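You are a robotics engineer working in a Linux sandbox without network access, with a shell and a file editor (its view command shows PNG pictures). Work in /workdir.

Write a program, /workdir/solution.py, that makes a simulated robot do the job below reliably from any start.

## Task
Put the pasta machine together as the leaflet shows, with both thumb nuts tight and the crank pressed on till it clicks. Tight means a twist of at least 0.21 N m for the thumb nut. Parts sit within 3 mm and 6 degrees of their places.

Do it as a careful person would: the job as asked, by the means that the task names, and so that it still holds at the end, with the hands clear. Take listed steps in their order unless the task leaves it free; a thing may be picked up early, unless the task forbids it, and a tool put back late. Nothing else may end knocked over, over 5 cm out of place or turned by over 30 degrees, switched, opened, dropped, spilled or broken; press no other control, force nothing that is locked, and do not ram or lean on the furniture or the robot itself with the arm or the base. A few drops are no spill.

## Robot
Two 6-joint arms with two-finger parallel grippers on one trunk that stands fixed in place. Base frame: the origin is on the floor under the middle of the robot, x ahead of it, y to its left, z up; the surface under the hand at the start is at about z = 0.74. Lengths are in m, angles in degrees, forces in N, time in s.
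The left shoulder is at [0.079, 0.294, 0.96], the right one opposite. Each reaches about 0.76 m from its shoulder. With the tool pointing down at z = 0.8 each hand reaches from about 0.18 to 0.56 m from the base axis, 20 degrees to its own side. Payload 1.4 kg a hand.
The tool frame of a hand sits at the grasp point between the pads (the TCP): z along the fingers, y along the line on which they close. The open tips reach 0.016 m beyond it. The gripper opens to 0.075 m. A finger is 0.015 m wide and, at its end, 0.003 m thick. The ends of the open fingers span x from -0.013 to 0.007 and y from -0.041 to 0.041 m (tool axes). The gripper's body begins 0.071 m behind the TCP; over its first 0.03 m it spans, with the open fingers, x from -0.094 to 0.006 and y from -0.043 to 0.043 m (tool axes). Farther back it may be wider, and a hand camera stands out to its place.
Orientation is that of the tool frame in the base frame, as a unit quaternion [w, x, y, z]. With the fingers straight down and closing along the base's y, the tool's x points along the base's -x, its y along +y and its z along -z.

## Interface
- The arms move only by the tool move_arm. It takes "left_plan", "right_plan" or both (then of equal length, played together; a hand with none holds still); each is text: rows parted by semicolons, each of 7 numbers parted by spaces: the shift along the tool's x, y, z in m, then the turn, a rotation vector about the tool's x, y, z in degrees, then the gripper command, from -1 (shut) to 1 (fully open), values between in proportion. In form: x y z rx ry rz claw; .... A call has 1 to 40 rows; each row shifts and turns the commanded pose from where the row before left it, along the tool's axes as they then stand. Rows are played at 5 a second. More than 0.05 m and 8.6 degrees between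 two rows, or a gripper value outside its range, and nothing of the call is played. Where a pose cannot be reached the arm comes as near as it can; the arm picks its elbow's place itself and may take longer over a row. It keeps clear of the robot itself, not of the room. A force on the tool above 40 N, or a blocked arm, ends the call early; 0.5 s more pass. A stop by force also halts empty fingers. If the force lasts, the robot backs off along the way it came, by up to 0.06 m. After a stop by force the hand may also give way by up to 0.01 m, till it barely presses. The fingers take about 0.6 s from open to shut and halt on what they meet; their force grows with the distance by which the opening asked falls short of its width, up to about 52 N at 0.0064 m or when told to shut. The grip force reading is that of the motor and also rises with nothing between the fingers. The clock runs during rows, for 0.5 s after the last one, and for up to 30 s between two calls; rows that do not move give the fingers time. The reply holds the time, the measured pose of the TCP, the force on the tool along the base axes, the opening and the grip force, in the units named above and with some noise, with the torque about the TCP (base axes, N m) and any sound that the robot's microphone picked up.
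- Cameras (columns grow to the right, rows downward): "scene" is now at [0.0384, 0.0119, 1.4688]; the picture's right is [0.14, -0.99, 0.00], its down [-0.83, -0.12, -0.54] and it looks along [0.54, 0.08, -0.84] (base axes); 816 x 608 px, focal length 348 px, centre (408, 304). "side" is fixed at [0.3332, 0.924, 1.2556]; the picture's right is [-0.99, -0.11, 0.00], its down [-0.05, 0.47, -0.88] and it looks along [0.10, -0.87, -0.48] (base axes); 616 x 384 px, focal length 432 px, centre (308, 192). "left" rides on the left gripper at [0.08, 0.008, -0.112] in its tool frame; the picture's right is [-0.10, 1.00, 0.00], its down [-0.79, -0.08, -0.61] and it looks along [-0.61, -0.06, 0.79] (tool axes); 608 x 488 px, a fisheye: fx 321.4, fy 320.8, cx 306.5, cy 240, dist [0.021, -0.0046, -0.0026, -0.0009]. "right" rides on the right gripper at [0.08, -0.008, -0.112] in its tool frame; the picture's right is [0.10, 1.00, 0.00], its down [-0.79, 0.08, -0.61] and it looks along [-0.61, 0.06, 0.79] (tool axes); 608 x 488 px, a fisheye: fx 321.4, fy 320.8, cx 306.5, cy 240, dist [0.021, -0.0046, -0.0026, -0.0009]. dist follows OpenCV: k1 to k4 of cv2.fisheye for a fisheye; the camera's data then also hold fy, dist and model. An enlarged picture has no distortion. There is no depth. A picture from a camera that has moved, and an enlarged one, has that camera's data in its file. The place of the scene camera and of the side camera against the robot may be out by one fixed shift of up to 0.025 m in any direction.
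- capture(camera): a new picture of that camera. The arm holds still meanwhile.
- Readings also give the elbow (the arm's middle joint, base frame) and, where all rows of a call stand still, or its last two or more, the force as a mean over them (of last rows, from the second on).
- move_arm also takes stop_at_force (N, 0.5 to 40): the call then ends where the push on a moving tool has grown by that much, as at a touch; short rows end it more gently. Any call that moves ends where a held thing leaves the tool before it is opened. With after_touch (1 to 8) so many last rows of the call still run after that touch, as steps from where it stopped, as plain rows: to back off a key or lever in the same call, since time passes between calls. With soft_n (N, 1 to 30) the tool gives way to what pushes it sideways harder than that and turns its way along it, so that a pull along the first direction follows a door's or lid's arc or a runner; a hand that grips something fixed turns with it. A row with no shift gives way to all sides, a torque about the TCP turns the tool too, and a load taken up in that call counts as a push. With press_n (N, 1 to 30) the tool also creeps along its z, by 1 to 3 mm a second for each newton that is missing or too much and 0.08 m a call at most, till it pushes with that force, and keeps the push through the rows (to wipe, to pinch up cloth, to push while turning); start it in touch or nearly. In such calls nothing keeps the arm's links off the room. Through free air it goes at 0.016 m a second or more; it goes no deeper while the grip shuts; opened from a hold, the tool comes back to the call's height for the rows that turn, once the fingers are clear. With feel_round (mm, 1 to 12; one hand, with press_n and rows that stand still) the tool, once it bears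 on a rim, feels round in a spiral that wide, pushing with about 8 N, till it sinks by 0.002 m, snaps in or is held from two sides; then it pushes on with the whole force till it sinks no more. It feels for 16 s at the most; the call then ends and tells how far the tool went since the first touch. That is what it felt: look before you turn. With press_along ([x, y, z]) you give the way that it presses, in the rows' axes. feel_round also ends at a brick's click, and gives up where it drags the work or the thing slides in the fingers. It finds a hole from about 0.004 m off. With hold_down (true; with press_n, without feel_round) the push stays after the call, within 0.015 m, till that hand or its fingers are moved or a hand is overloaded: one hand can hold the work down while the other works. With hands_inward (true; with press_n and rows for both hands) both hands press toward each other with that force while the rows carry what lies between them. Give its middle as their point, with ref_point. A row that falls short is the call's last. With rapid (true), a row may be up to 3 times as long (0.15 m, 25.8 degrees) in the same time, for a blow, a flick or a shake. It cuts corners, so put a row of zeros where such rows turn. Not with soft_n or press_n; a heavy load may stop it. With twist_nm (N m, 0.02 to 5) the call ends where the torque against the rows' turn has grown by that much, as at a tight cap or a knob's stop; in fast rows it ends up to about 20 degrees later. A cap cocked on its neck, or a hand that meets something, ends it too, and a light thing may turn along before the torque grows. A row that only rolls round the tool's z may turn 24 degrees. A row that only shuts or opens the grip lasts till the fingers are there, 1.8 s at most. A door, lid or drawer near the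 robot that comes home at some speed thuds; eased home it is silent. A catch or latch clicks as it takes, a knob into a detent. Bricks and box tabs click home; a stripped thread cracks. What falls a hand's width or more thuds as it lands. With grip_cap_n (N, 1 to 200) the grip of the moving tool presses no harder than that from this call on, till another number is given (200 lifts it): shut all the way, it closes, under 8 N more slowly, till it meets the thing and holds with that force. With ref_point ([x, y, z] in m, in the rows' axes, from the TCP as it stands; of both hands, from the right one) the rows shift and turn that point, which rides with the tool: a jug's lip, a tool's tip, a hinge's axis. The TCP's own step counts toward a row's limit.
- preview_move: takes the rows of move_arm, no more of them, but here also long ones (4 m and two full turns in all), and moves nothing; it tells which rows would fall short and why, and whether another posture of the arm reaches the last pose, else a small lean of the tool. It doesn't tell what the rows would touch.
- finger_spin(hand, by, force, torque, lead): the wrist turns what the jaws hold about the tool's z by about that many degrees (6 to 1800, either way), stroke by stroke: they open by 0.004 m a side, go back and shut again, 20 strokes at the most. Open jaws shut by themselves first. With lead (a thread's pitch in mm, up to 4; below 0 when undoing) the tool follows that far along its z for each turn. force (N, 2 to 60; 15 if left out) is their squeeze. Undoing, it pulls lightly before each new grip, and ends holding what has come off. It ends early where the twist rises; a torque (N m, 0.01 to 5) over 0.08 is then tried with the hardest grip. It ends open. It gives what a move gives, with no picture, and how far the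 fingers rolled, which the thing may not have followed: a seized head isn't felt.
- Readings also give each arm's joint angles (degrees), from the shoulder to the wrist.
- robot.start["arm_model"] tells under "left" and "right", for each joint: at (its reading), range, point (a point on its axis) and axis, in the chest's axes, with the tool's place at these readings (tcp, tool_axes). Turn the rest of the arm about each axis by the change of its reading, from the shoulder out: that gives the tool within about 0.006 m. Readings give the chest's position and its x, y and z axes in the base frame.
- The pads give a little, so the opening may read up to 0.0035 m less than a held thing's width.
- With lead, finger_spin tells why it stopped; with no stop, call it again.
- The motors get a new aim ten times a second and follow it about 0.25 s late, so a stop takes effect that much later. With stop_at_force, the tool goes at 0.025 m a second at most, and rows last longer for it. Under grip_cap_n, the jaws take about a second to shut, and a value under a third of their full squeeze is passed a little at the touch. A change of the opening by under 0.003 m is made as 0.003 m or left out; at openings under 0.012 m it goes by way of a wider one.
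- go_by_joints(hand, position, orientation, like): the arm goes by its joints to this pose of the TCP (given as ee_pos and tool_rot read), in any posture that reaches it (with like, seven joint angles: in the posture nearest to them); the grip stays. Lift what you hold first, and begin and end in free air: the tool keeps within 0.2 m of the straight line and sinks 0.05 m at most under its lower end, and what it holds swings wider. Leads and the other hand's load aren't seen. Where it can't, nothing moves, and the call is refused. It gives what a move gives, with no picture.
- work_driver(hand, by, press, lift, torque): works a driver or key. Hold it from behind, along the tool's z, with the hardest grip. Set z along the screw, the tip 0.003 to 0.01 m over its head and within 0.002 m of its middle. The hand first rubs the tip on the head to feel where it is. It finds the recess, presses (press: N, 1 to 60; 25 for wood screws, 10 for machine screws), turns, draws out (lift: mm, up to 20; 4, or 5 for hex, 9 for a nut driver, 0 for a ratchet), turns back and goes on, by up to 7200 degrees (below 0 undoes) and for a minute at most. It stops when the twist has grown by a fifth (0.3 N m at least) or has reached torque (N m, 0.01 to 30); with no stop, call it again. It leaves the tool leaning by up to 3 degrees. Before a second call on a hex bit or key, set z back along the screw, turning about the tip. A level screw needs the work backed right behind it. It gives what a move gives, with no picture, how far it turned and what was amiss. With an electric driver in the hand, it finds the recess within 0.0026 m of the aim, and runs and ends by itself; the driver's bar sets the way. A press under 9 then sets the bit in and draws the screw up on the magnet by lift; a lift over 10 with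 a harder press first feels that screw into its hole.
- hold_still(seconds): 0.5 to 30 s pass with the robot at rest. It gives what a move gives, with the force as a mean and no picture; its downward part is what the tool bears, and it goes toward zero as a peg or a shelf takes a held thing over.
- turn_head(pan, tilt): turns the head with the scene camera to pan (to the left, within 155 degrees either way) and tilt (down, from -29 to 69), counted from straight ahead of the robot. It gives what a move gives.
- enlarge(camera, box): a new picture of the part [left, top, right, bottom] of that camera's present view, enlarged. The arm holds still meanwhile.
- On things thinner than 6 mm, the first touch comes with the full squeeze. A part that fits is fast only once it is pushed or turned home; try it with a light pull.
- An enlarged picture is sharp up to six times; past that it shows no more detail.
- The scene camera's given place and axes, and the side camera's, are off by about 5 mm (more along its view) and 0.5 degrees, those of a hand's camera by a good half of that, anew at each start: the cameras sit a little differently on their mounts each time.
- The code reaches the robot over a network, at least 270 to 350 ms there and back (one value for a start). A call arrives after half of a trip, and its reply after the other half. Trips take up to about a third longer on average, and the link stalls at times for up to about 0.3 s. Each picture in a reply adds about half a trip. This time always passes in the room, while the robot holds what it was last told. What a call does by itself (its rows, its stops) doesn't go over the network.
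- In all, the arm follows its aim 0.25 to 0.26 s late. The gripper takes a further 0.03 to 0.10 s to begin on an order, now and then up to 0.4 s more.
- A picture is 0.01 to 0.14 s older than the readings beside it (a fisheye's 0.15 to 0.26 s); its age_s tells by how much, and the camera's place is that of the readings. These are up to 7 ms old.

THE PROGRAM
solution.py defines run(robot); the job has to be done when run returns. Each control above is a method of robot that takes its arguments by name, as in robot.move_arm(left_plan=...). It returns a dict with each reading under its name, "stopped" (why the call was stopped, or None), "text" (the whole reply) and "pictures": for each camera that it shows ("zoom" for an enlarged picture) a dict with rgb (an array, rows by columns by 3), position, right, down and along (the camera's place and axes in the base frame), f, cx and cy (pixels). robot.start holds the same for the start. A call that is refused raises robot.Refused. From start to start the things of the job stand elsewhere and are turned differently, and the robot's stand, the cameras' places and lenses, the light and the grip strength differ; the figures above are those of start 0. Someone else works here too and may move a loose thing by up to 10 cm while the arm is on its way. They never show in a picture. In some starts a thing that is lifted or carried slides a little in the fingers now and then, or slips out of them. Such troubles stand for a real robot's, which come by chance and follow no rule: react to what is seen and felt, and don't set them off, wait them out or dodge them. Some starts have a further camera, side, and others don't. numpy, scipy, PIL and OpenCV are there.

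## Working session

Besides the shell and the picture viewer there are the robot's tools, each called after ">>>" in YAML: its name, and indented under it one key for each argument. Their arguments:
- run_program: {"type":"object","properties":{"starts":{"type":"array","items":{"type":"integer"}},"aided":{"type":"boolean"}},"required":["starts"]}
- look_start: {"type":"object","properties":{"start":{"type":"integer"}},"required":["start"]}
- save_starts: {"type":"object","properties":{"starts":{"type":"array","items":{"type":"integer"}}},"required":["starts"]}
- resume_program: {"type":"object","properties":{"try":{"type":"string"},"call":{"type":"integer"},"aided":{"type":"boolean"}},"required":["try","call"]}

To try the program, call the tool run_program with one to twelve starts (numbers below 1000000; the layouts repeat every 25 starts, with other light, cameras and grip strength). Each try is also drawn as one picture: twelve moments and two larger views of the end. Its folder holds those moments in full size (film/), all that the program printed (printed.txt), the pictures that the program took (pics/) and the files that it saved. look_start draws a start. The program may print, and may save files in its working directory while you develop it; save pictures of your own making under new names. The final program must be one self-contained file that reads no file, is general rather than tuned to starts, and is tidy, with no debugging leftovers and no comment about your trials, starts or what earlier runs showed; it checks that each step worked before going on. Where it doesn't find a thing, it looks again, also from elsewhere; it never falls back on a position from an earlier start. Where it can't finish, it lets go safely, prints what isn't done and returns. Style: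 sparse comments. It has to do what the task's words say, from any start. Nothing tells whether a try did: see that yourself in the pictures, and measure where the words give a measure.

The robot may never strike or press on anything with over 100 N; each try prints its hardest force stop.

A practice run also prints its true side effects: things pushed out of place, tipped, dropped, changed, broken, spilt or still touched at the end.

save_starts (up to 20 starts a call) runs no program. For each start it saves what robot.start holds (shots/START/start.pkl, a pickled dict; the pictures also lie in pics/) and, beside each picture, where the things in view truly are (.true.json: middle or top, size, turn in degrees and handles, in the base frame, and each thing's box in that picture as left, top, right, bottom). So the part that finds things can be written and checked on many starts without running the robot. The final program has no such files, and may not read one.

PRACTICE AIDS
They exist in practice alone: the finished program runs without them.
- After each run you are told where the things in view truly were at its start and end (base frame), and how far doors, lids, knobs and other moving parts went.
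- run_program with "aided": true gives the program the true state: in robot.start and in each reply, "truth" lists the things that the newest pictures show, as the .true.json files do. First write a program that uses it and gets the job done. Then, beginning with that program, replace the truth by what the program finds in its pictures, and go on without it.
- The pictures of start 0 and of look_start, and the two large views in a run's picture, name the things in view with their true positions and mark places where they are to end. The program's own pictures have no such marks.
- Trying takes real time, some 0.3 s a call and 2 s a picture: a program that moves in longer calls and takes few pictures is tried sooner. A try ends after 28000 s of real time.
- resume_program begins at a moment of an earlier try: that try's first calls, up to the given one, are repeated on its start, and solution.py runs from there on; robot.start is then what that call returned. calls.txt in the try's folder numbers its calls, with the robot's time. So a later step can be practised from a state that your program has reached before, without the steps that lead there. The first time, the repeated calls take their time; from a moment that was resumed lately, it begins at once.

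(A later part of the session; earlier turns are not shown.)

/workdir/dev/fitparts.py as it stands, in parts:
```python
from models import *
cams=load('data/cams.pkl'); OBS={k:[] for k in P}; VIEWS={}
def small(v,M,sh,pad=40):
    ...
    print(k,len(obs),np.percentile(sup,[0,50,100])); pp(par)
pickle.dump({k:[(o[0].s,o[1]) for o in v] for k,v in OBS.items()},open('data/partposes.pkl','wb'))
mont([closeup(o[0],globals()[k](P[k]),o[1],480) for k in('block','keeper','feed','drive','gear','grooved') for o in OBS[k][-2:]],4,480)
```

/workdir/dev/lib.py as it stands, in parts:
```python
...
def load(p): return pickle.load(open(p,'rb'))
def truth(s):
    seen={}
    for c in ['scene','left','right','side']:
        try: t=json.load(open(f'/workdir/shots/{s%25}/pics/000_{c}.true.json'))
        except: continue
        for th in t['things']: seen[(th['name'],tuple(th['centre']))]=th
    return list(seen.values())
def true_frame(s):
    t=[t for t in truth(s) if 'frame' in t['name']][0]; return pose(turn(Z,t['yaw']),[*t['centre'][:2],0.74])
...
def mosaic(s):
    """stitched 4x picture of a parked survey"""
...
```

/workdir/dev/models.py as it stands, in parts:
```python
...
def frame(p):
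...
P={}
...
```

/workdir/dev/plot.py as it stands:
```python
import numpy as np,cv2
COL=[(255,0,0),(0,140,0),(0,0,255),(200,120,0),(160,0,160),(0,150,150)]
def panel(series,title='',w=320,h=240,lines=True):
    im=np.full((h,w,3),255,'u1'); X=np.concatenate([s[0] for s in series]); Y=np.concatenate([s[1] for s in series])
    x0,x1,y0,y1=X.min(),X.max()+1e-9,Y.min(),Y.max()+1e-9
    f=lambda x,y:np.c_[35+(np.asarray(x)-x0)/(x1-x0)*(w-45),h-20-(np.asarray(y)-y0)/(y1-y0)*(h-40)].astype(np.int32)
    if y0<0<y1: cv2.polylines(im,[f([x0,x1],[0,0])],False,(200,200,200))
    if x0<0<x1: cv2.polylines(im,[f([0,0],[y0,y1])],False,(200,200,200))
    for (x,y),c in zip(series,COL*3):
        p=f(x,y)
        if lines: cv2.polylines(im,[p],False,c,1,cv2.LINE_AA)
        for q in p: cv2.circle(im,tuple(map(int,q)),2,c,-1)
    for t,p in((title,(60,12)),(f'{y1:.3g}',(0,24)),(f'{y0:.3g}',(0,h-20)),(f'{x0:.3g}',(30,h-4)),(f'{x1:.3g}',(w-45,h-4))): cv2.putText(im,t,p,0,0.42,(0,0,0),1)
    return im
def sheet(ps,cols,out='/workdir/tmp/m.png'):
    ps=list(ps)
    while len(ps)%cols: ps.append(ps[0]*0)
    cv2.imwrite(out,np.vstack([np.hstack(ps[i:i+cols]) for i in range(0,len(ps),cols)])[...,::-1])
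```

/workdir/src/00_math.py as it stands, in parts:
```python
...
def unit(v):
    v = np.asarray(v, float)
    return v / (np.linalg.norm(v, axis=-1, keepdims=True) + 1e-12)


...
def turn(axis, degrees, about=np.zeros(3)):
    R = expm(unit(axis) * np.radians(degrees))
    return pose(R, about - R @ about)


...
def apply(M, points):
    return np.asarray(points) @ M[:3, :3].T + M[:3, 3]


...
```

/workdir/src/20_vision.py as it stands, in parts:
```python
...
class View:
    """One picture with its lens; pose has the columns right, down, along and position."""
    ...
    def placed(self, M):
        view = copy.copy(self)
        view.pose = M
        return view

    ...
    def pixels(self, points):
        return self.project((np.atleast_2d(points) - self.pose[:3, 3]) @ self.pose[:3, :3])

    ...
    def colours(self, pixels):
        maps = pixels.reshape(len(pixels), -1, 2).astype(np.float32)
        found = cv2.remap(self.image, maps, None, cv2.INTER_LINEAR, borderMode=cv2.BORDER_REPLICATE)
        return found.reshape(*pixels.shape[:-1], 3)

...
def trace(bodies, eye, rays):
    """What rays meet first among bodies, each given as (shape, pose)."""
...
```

View /workdir/tmp/m.png

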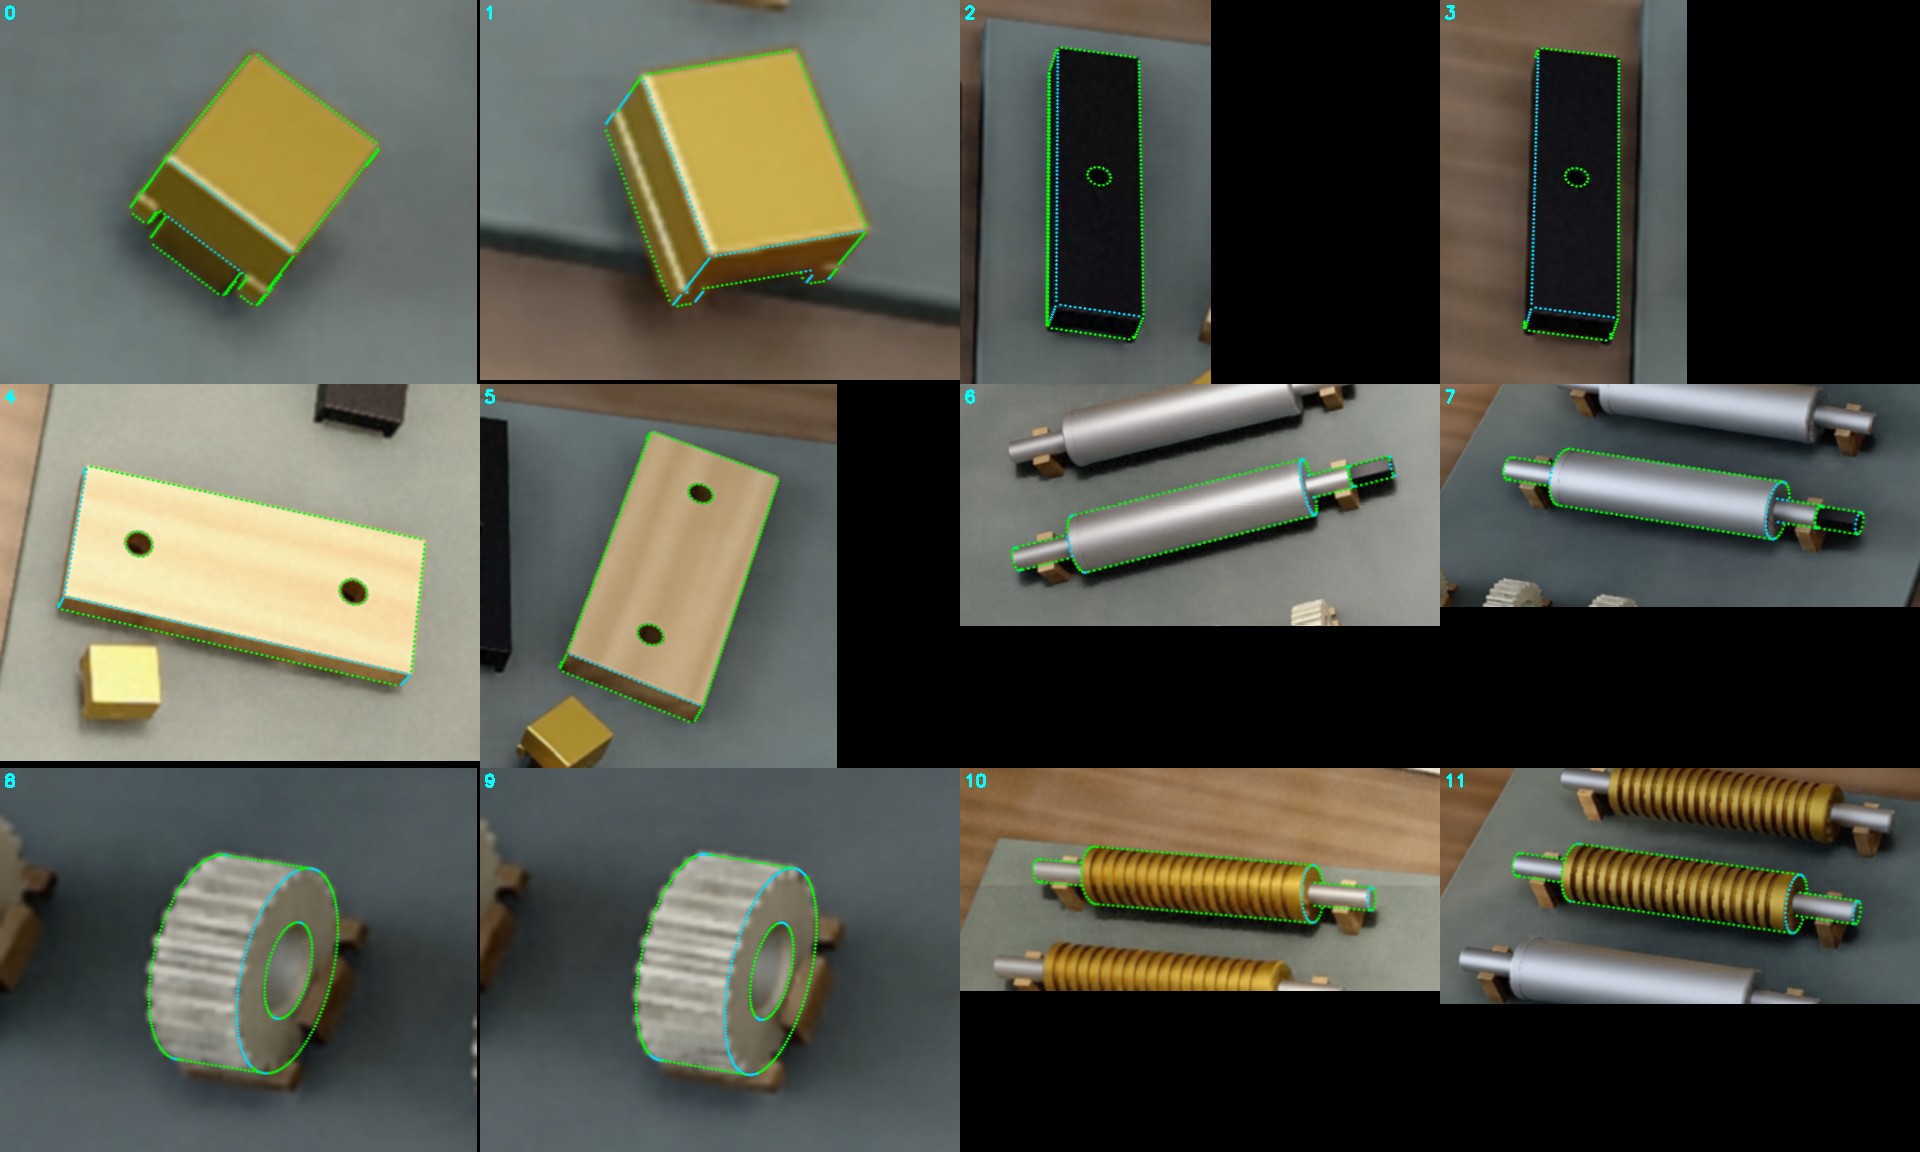

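```bash
cd /workdir && cat > dev/colours.py <<'E'
from models import *
from plot import *
cams=load('data/cams.pkl'); PP=load('data/partposes.pkl'); rng=np.random.default_rng(0); D={}; refs={}
P['keeper'].update(h=10,lh=4,li=10.3)
for s,cam in cams.items():
    v=View(mosaic(s)[1]).placed(cam); F=true_frame(s); eye=cam[:3,3]
    g=[t for t in truth(s) if t['name']=='gear']; c=np.array(g[0]['centre']); R=turn(Z,g[0]['yaw'])[:3,:3]; c=np.mean([t['centre'] for t in g],0); c[2]=.749
    mat=v.colours(v.pixels(c+np.c_[rng.uniform(-.05,-.03,200),rng.uniform(-.08,.08,200),np.zeros(200)]@R.T)); ref=np.median(mat,0); refs[s]=ref
    tab=v.colours(v.pixels(c+np.c_[rng.uniform(-.06,.3,400),rng.uniform(-.45,-.18,400),np.full(400,-.009)]@R.T)); tab=tab[tab[:,0]<2*tab[:,1]]
    m2=v.colours(v.pixels(c+np.c_[rng.uniform(-.05,.2,300),rng.uniform(-.72,-.56,300),np.zeros(300)]@R.T))
    D.setdefault('mat',[]).append((s,np.r_[mat,m2])); D.setdefault('table',[]).append((s,tab))
    print(s,ref.round(),np.median(tab,0).round(),np.median(m2,0).round(),end=' | ')
    for k,sh,M in [('frame',frame(P['frame']),F)]+[(k,globals()[k](P[k]),M) for k in PP for s2,M in PP[k] if s2==s]:
        pts=apply(M,rng.uniform(sh.lo,sh.hi,(200,3))); px=v.pixels(pts); d,n,m,o=trace([(sh,M)],eye,unit(pts-eye))
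        for mm,name in((RED,'red'),(BRASS,'brass' if k=='block' else 'grooved'),(BLACK,'black'),(WOOD,'wood'),(CREAM,'cream'),(STEEL,'steel')):
            if (m==mm).sum()>20: D.setdefault(name,[]).append((s,v.colours(px[m==mm])))
pickle.dump((D,refs),open('data/colours.pkl','wb'))
def sc(k,fx,fy,xr,yr):
    im=np.full((300,400,3),255,'u1')
    for s,c in D[k]:
        w=c/refs[s]*100+3; f=dict(r=np.log(w[:,0]/w[:,1]),b=np.log(w[:,2]/w[:,1]),l=np.log(w.max(1)/100))
        x=((f[fx]-xr[0])/(xr[1]-xr[0])*399).clip(0,399).astype(int); y=((yr[1]-f[fy])/(yr[1]-yr[0])*299).clip(0,299).astype(int); im[y,x]=c*.8
    for t in np.arange(np.ceil(xr[0]*2)/2,xr[1],.5): x=int((t-xr[0])/(xr[1]-xr[0])*399); im[::4,x]=0 if t==0 else 170; cv2.putText(im,f'{t:g}',(x,295),0,.35,(0,0,255))
    for t in np.arange(np.ceil(yr[0]*2)/2,yr[1],.5): y=int((yr[1]-t)/(yr[1]-yr[0])*299); im[y,::4]=0 if t==0 else 170; cv2.putText(im,f'{t:g}',(0,y),0,.35,(0,0,255))
    cv2.putText(im,f'{k} {fy} vs {fx}',(60,14),0,.5,(0,0,0)); im[:,-1]=im[-1]=0; return im
ks=['mat','table','red','brass','grooved','black','wood','cream','steel','steel']
sheet([sc(k,'r',fy,(-.4,2.2),yr) for i in(0,5) for fy,yr in(('b',(-2.3,.6)),('l',(-2.6,1.3))) for k in ks[i:i+5]],5)
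E
python3 dev/colours.py
```

```text
0 [153. 166. 172.] [166. 132. 106.] [126. 128. 119.] | 1 [101. 106. 112.] [172. 145. 130.] [156. 166. 166.] | 2 [ 97. 110. 113.] [164. 130.  96.] [143. 151. 138.] | 3 [96. 76. 61.] [161. 119.  85.] [138. 137. 125.] | 4 [74. 82. 85.] [120.  90.  78.] [124. 128. 122.] | 5 [85. 93. 91.] [160. 124.  97.] [143. 144. 138.] | 6 [ 97. 106. 103.] [114.  94.  77.] [88. 91. 83.] | 7 [128. 138. 139.] [156. 122. 101.] [143. 149. 145.] | 8 [68. 52. 37.] [140. 108.  80.] [123. 124. 113.] | 9 [116. 127. 135.] [142. 108.  84.] [128. 132. 128.] | 10 [155. 126. 108.] [172. 124.  91.] [143. 133. 115.] | 11 [146. 145. 138.] [193. 158. 129.] [160. 169. 159.] | 12 [ 89. 100. 106.] [142. 129. 113.] [125. 145. 144.] | 13 [82. 82. 85.] [141. 108.  82.] [127. 131. 123.] | 14 [94. 99. 95.] [145. 110.  88.] [108. 112. 108.] | 15 [93. 85. 76.] [203. 141. 101.] [142. 131. 116.] | 16 [106. 110. 106.] [180. 142. 117.] [168. 168. 158.] | 17 [78. 83. 91.] [150. 125. 111.] [138. 145. 142.] | 18 [104. 124. 130.] [146. 122.  98.] [131. 146. 143.] | 19 [135. 163. 177.] [130. 102.  78.] [120. 131. 120.] | 20 [128. 125. 123.] [170. 135. 104.] [150. 154. 142.] | 21 [83. 88. 82.] [161. 130. 107.] [138. 141. 132.] | 22 [77. 81. 71.] [165. 126.  88.] [147. 147. 126.] | 24 [57. 66. 70.] [82. 62. 50.] [77. 87. 84.] | 
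```

View /workdir/tmp/m.png

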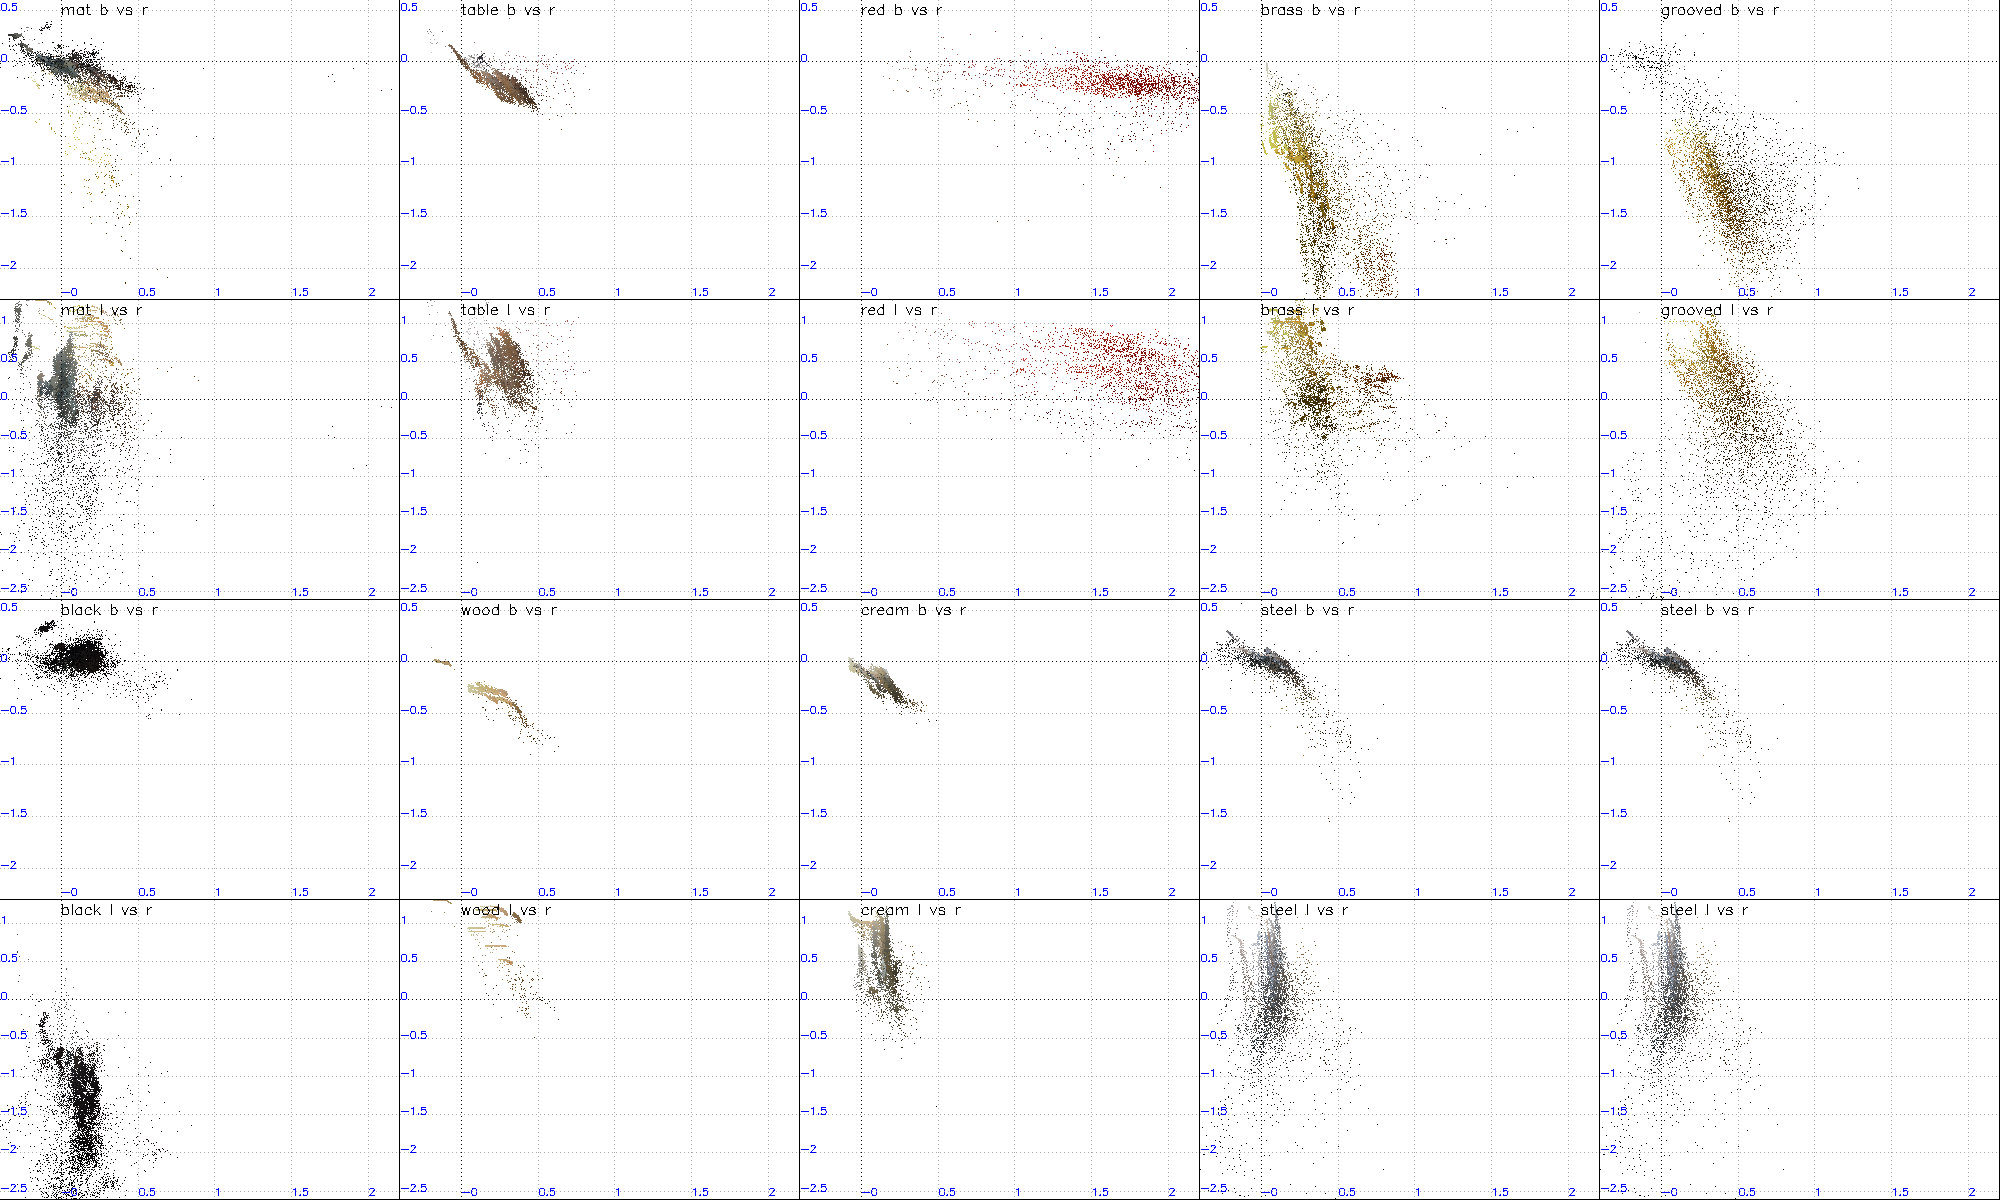

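```bash
cd /workdir; ls; ls dev src; wc -l src/*.py
```

```text
data
dev
pics
runs
shots
solution.py
src
start0
tmp
dev:
__pycache__
armerr.py
backlash.py
base0.py
build.py
cams.py
colours.py
exp0.py
fit_finger.py
fit_frame.py
fit_frame2.py
fitparts.py
lib.py
maps.py
models.py
mont.py
old_vision.py
plot.py
rect.py
shapefit.py

src:
00_math.py
10_shape.py
20_vision.py
30_kin.py
   96 src/00_math.py
  183 src/10_shape.py
  221 src/20_vision.py
   63 src/30_kin.py
  563 total
```

```bash
cd /workdir; cat src/00_math.py src/10_shape.py
```

```text
"""Assembles the pasta machine: rollers, gears, blocks, keepers, nuts, feed table, guard, crank."""
import copy
import itertools
from collections import namedtuple

import cv2
import numpy as np
from scipy.spatial.transform import Rotation

MM = 0.001
X, Y, Z = np.eye(3)
TABLE_Z = 0.74
MAT_Z = 0.749


# ---------------------------------------------------------------- rigid motions

def unit(v):
    v = np.asarray(v, float)
    return v / (np.linalg.norm(v, axis=-1, keepdims=True) + 1e-12)


def norm(v):
    return float(np.linalg.norm(v))


def expm(w):
    return cv2.Rodrigues(np.asarray(w, float))[0]


def logm(R):
    return Rotation.from_matrix(R[:3, :3]).as_rotvec()


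def pose(R=np.eye(3), p=(0, 0, 0)):
    M = np.eye(4)
    M[:3, :3], M[:3, 3] = R[:3, :3], p
    return M


def shift(*p):
    return pose(p=p if len(p) == 3 else p[0])


def turn(axis, degrees, about=np.zeros(3)):
    R = expm(unit(axis) * np.radians(degrees))
    return pose(R, about - R @ about)


def inv(M):
    return pose(M[:3, :3].T, -M[:3, :3].T @ M[:3, 3])


def apply(M, points):
    return np.asarray(points) @ M[:3, :3].T + M[:3, 3]


def twist(v):
    return pose(expm(v[3:6]), v[:3])


def untwist(M):
    return np.r_[M[:3, 3], logm(M)]


def angle(a, b):
    return float(np.degrees(np.arccos(np.clip(unit(a) @ unit(b), -1, 1))))


def gap(A, B):
    """Distance and angle between two poses."""
    return norm(A[:3, 3] - B[:3, 3]), np.degrees(norm(logm(A[:3, :3].T @ B[:3, :3])))


def swing(a, b):
    """The least rotation that takes direction a to direction b."""
    axis = np.cross(a, b)
    if norm(axis) < 1e-9:
        axis = np.cross(a, [0.3, 0.5, 0.8])
    return turn(axis, angle(a, b))


def blend(A, B, t):
    return pose(A[:3, :3] @ expm(t * logm(A[:3, :3].T @ B[:3, :3])), A[:3, 3] + t * (B[:3, 3] - A[:3, 3]))


def heading(v):
    return float(np.degrees(np.arctan2(v[1], v[0])))


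def wrap(degrees):
    return (degrees + 180) % 360 - 180


def ramp(v, low, high):
    return np.clip((v - low) / (high - low), 0, 1)
# ---------------------------------------------------------------- solids

RED, BRASS, BLACK, STEEL, WOOD, CREAM, WHITE, HOLE, MAT, HAND, OTHER = range(11)


class Box:
    def __init__(self, xs, ys, zs, material, fillet=0.8):
        self.lo, self.hi = np.sort(np.array([xs, ys, zs], float) * MM, axis=1).T
        self.material, self.fillet = material, fillet * MM

    def cast(self, eye, rays):
        a, b = (self.lo - eye) / rays, (self.hi - eye) / rays
        near = np.minimum(a, b)
        t = near.max(1)
        return np.where((t < np.maximum(a, b).min(1)) & (t > 0), t, np.inf), np.eye(3)[near.argmax(1)]

    def distance(self, points):
        d = np.maximum(self.lo - points, points - self.hi)
        return np.linalg.norm(np.maximum(d, 0), axis=1) + np.minimum(d.max(1), 0)

    def edges(self, eye, spacing):
        lo, hi, r = self.lo, self.hi, self.fillet
        for k, (si, sj) in itertools.product(range(3), itertools.product((-1, 1), repeat=2)):
            i, j = (k + 1) % 3, (k + 2) % 3
            p = np.zeros(3)
            p[i], p[j] = (hi if si > 0 else lo)[i], (hi if sj > 0 else lo)[j]
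            u, v = si * (eye[i] - p[i]), sj * (eye[j] - p[j])
            length = hi[k] - lo[k] - 2 * r
            if (u < 0 and v < 0) or length < spacing / 2:
                continue
            out = (0.707, 0.707) if u > 0 and v > 0 else np.abs([v, u]) / np.hypot(u, v)
            p[i] += si * r * (out[0] - 1)
            p[j] += sj * r * (out[1] - 1)
            n = int(np.ceil(length / spacing))
            points = np.tile(p, (n, 1))
            points[:, k] = lo[k] + r + length * (np.arange(n) + 0.5) / n
            yield points, np.tile(np.eye(3)[k], (n, 1))

    def skin(self, spacing):
        axes = [np.linspace(a, b, int((b - a) / spacing) + 2) for a, b in zip(self.lo, self.hi)]
        points = np.stack(np.meshgrid(*axes), -1).reshape(-1, 3)
        return points[self.distance(points) > -1e-7]


class Rod:
    """A cylinder or cone along axis k; centre gives the two other coordinates in cyclic order."""

    def __init__(self, k, centre, span, radius, material, rims=(True, True)):
        self.k, self.i, self.j = k, (k + 1) % 3, (k + 2) % 3
        self.centre, self.span = np.array(centre, float) * MM, np.array(span, float) * MM
        self.radii = np.broadcast_to(radius, 2) * MM
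        self.slope = (self.radii[1] - self.radii[0]) / (self.span[1] - self.span[0])
        self.material, self.rims = material, rims
        self.order = [self.i, self.j, k]
        self.back = np.argsort(self.order)
        r = self.radii.max()
        self.lo = np.r_[self.centre - r, self.span[0]][self.back]
        self.hi = np.r_[self.centre + r, self.span[1]][self.back]

    def local(self, points):
        return points[..., self.order] - np.r_[self.centre, 0]

    def at(self, phi, s):
        r = self.radii[0] + self.slope * (s - self.span[0])
        phi, s, r = np.broadcast_arrays(phi, s, r)
        points = np.stack([self.centre[0] + r * np.cos(phi), self.centre[1] + r * np.sin(phi), s], -1)
        return points[..., self.back]

    def cast(self, eye, rays):
        o, d, m = self.local(eye), rays[:, self.order], self.slope
        r = self.radii[0] + m * (o[2] - self.span[0])
        a = d[:, 0] ** 2 + d[:, 1] ** 2 - (m * d[:, 2]) ** 2
        b = d[:, 0] * o[0] + d[:, 1] * o[1] - r * m * d[:, 2]
        root = b * b - a * (o[0] ** 2 + o[1] ** 2 - r * r)
        t = (-b - np.sqrt(np.maximum(root, 0))) / a
        p = o + t[:, None] * d
        t = np.where((root > 0) & (t > 0) & (p[:, 2] > self.span[0]) & (p[:, 2] < self.span[1]), t, np.inf)
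        normal = unit(np.c_[unit(p[:, :2]), np.full(len(t), -m)])
        if not self.span[0] < o[2] < self.span[1]:
            end = int(o[2] > self.span[0])
            cap = (self.span[end] - o[2]) / d[:, 2]
            p = o + cap[:, None] * d
            on = (cap > 0) & (np.hypot(p[:, 0], p[:, 1]) < self.radii[end])
            t[on], normal[on] = cap[on], Z
        return t, normal[:, self.back]

    def distance(self, points):
        p = self.local(points)
        u = np.hypot(p[:, 0], p[:, 1]) - np.interp(p[:, 2], self.span, self.radii)
        v = np.maximum(self.span[0] - p[:, 2], p[:, 2] - self.span[1])
        return np.hypot(np.maximum(u, 0), np.maximum(v, 0)) + np.minimum(np.maximum(u, v), 0)

    def edges(self, eye, spacing):
        for s, r, drawn in zip(self.span, self.radii, self.rims):
            if drawn:
                phi = np.linspace(0, 2 * np.pi, max(10, int(7 * r / spacing)), endpoint=False)
                yield self.at(phi, s), np.c_[-np.sin(phi), np.cos(phi), 0 * phi][:, self.back]
        o = self.local(eye)
        ratio = (self.radii[0] + self.slope * (o[2] - self.span[0])) / max(np.hypot(o[0], o[1]), 1e-9)
        n = int(round((self.span[1] - self.span[0]) / spacing))
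        if abs(ratio) < 1 and n and self.material != HOLE:
            for side in (-1, 1):
                phi = np.arctan2(o[1], o[0]) + side * np.arccos(ratio)
                a, b = self.at(phi, self.span)
                yield a + np.outer((np.arange(n) + 0.5) / n, b - a), np.tile(unit(b - a), (n, 1))

    def skin(self, spacing):
        phi = np.linspace(0, 2 * np.pi, max(8, 4 * int(1.6 * self.radii.max() / spacing + 1)), endpoint=False)
        s = np.linspace(*self.span, int((self.span[1] - self.span[0]) / spacing) + 2)
        return self.at(phi[:, None], s[None]).reshape(-1, 3)


class Taper:
    """The solid between two rectangles, each given as (xs, ys, z)."""

    def __init__(self, first, second, material):
        self.vertices = np.array([[(xs[i], ys[j], z) for i, j in ((0, 0), (1, 0), (1, 1), (0, 1))]
                                  for xs, ys, z in (first, second)], float) * MM
        a, b = self.vertices
        self.lines = [(ring[i - 1], ring[i]) for ring in (a, b) for i in range(4)] + list(zip(a, b))
        faces = [(a[0], a[1], a[2]), (b[0], b[1], b[2])] + [(a[i - 1], a[i], b[i]) for i in range(4)]
        normals = unit([np.cross(q - p, r - p) for p, q, r in faces])
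        offsets = (normals * [p for p, _, _ in faces]).sum(1)
        sign = np.sign(offsets - normals @ self.vertices.mean((0, 1)))
        self.normals, self.offsets = normals * sign[:, None], offsets * sign
        self.lo, self.hi, self.material = self.vertices.min((0, 1)), self.vertices.max((0, 1)), material

    def cast(self, eye, rays):
        slope = rays @ self.normals.T
        t = (self.offsets - self.normals @ eye) / np.where(slope == 0, 1e-12, slope)
        enter, leave = np.where(slope < 0, t, -np.inf), np.where(slope < 0, np.inf, t).min(1)
        t = enter.max(1)
        return np.where((t < leave) & (t > 0), t, np.inf), self.normals[enter.argmax(1)]

    def distance(self, points):
        return (points @ self.normals.T - self.offsets).max(1)

    def edges(self, eye, spacing):
        for a, b in self.lines:
            n = int(np.ceil(norm(b - a) / spacing))
            yield a + np.outer((np.arange(n) + 0.5) / n, b - a), np.tile(unit(b - a), (n, 1))

    def skin(self, spacing):
        rings = np.linspace(*self.vertices, int((self.hi[2] - self.lo[2]) / spacing) + 2)
        return np.vstack([np.linspace(ring[i - 1], ring[i], int(norm(ring[i] - ring[i - 1]) / spacing) + 1,
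                                      endpoint=False) for ring in rings for i in range(4)])


class Shape:
    def __init__(self, solids, roughness=0.0):
        self.solids, self.roughness = solids, roughness * MM
        self.lo, self.hi = np.min([s.lo for s in solids], 0), np.max([s.hi for s in solids], 0)
        self.bound = Box(*np.c_[self.lo, self.hi] / MM + [-0.5, 0.5], OTHER)
        self.corners = np.array(list(itertools.product(*zip(self.lo, self.hi))))
        self.middle, self.size = (self.lo + self.hi) / 2, norm(self.hi - self.lo)
        self.skins = {}

    def cast(self, eye, rays):
        """Depth, normal and material where each ray first meets the shape."""
        depth, normal, material = np.full(len(rays), np.inf), np.zeros_like(rays), np.full(len(rays), OTHER)
        rays = np.where(np.abs(rays) < 1e-9, 1e-9, rays)
        inside = self.bound.distance(eye[None])[0] < 0
        index = np.flatnonzero(np.isfinite(self.bound.cast(eye, rays)[0]) | inside)
        rays = rays[index]
        for solid in self.solids if len(index) else ():
            t, n = solid.cast(eye, rays)
            nearer = t < depth[index]
            hit = index[nearer]
            depth[hit], normal[hit], material[hit] = t[nearer], n[nearer], solid.material
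        return depth, normal, material

    def distance(self, points):
        return np.min([s.distance(points) for s in self.solids if s.material != HOLE], 0)

    def edges(self, eye, spacing):
        points, tangents = zip(*(e for s in self.solids for e in s.edges(eye, spacing)))
        return np.vstack(points), np.vstack(tangents)

    def skin(self, spacing=4 * MM):
        if spacing not in self.skins:
            points = np.vstack([s.skin(spacing) for s in self.solids if s.material != HOLE])
            self.skins[spacing] = points[self.distance(points) > -0.3 * MM]
        return self.skins[spacing]
```

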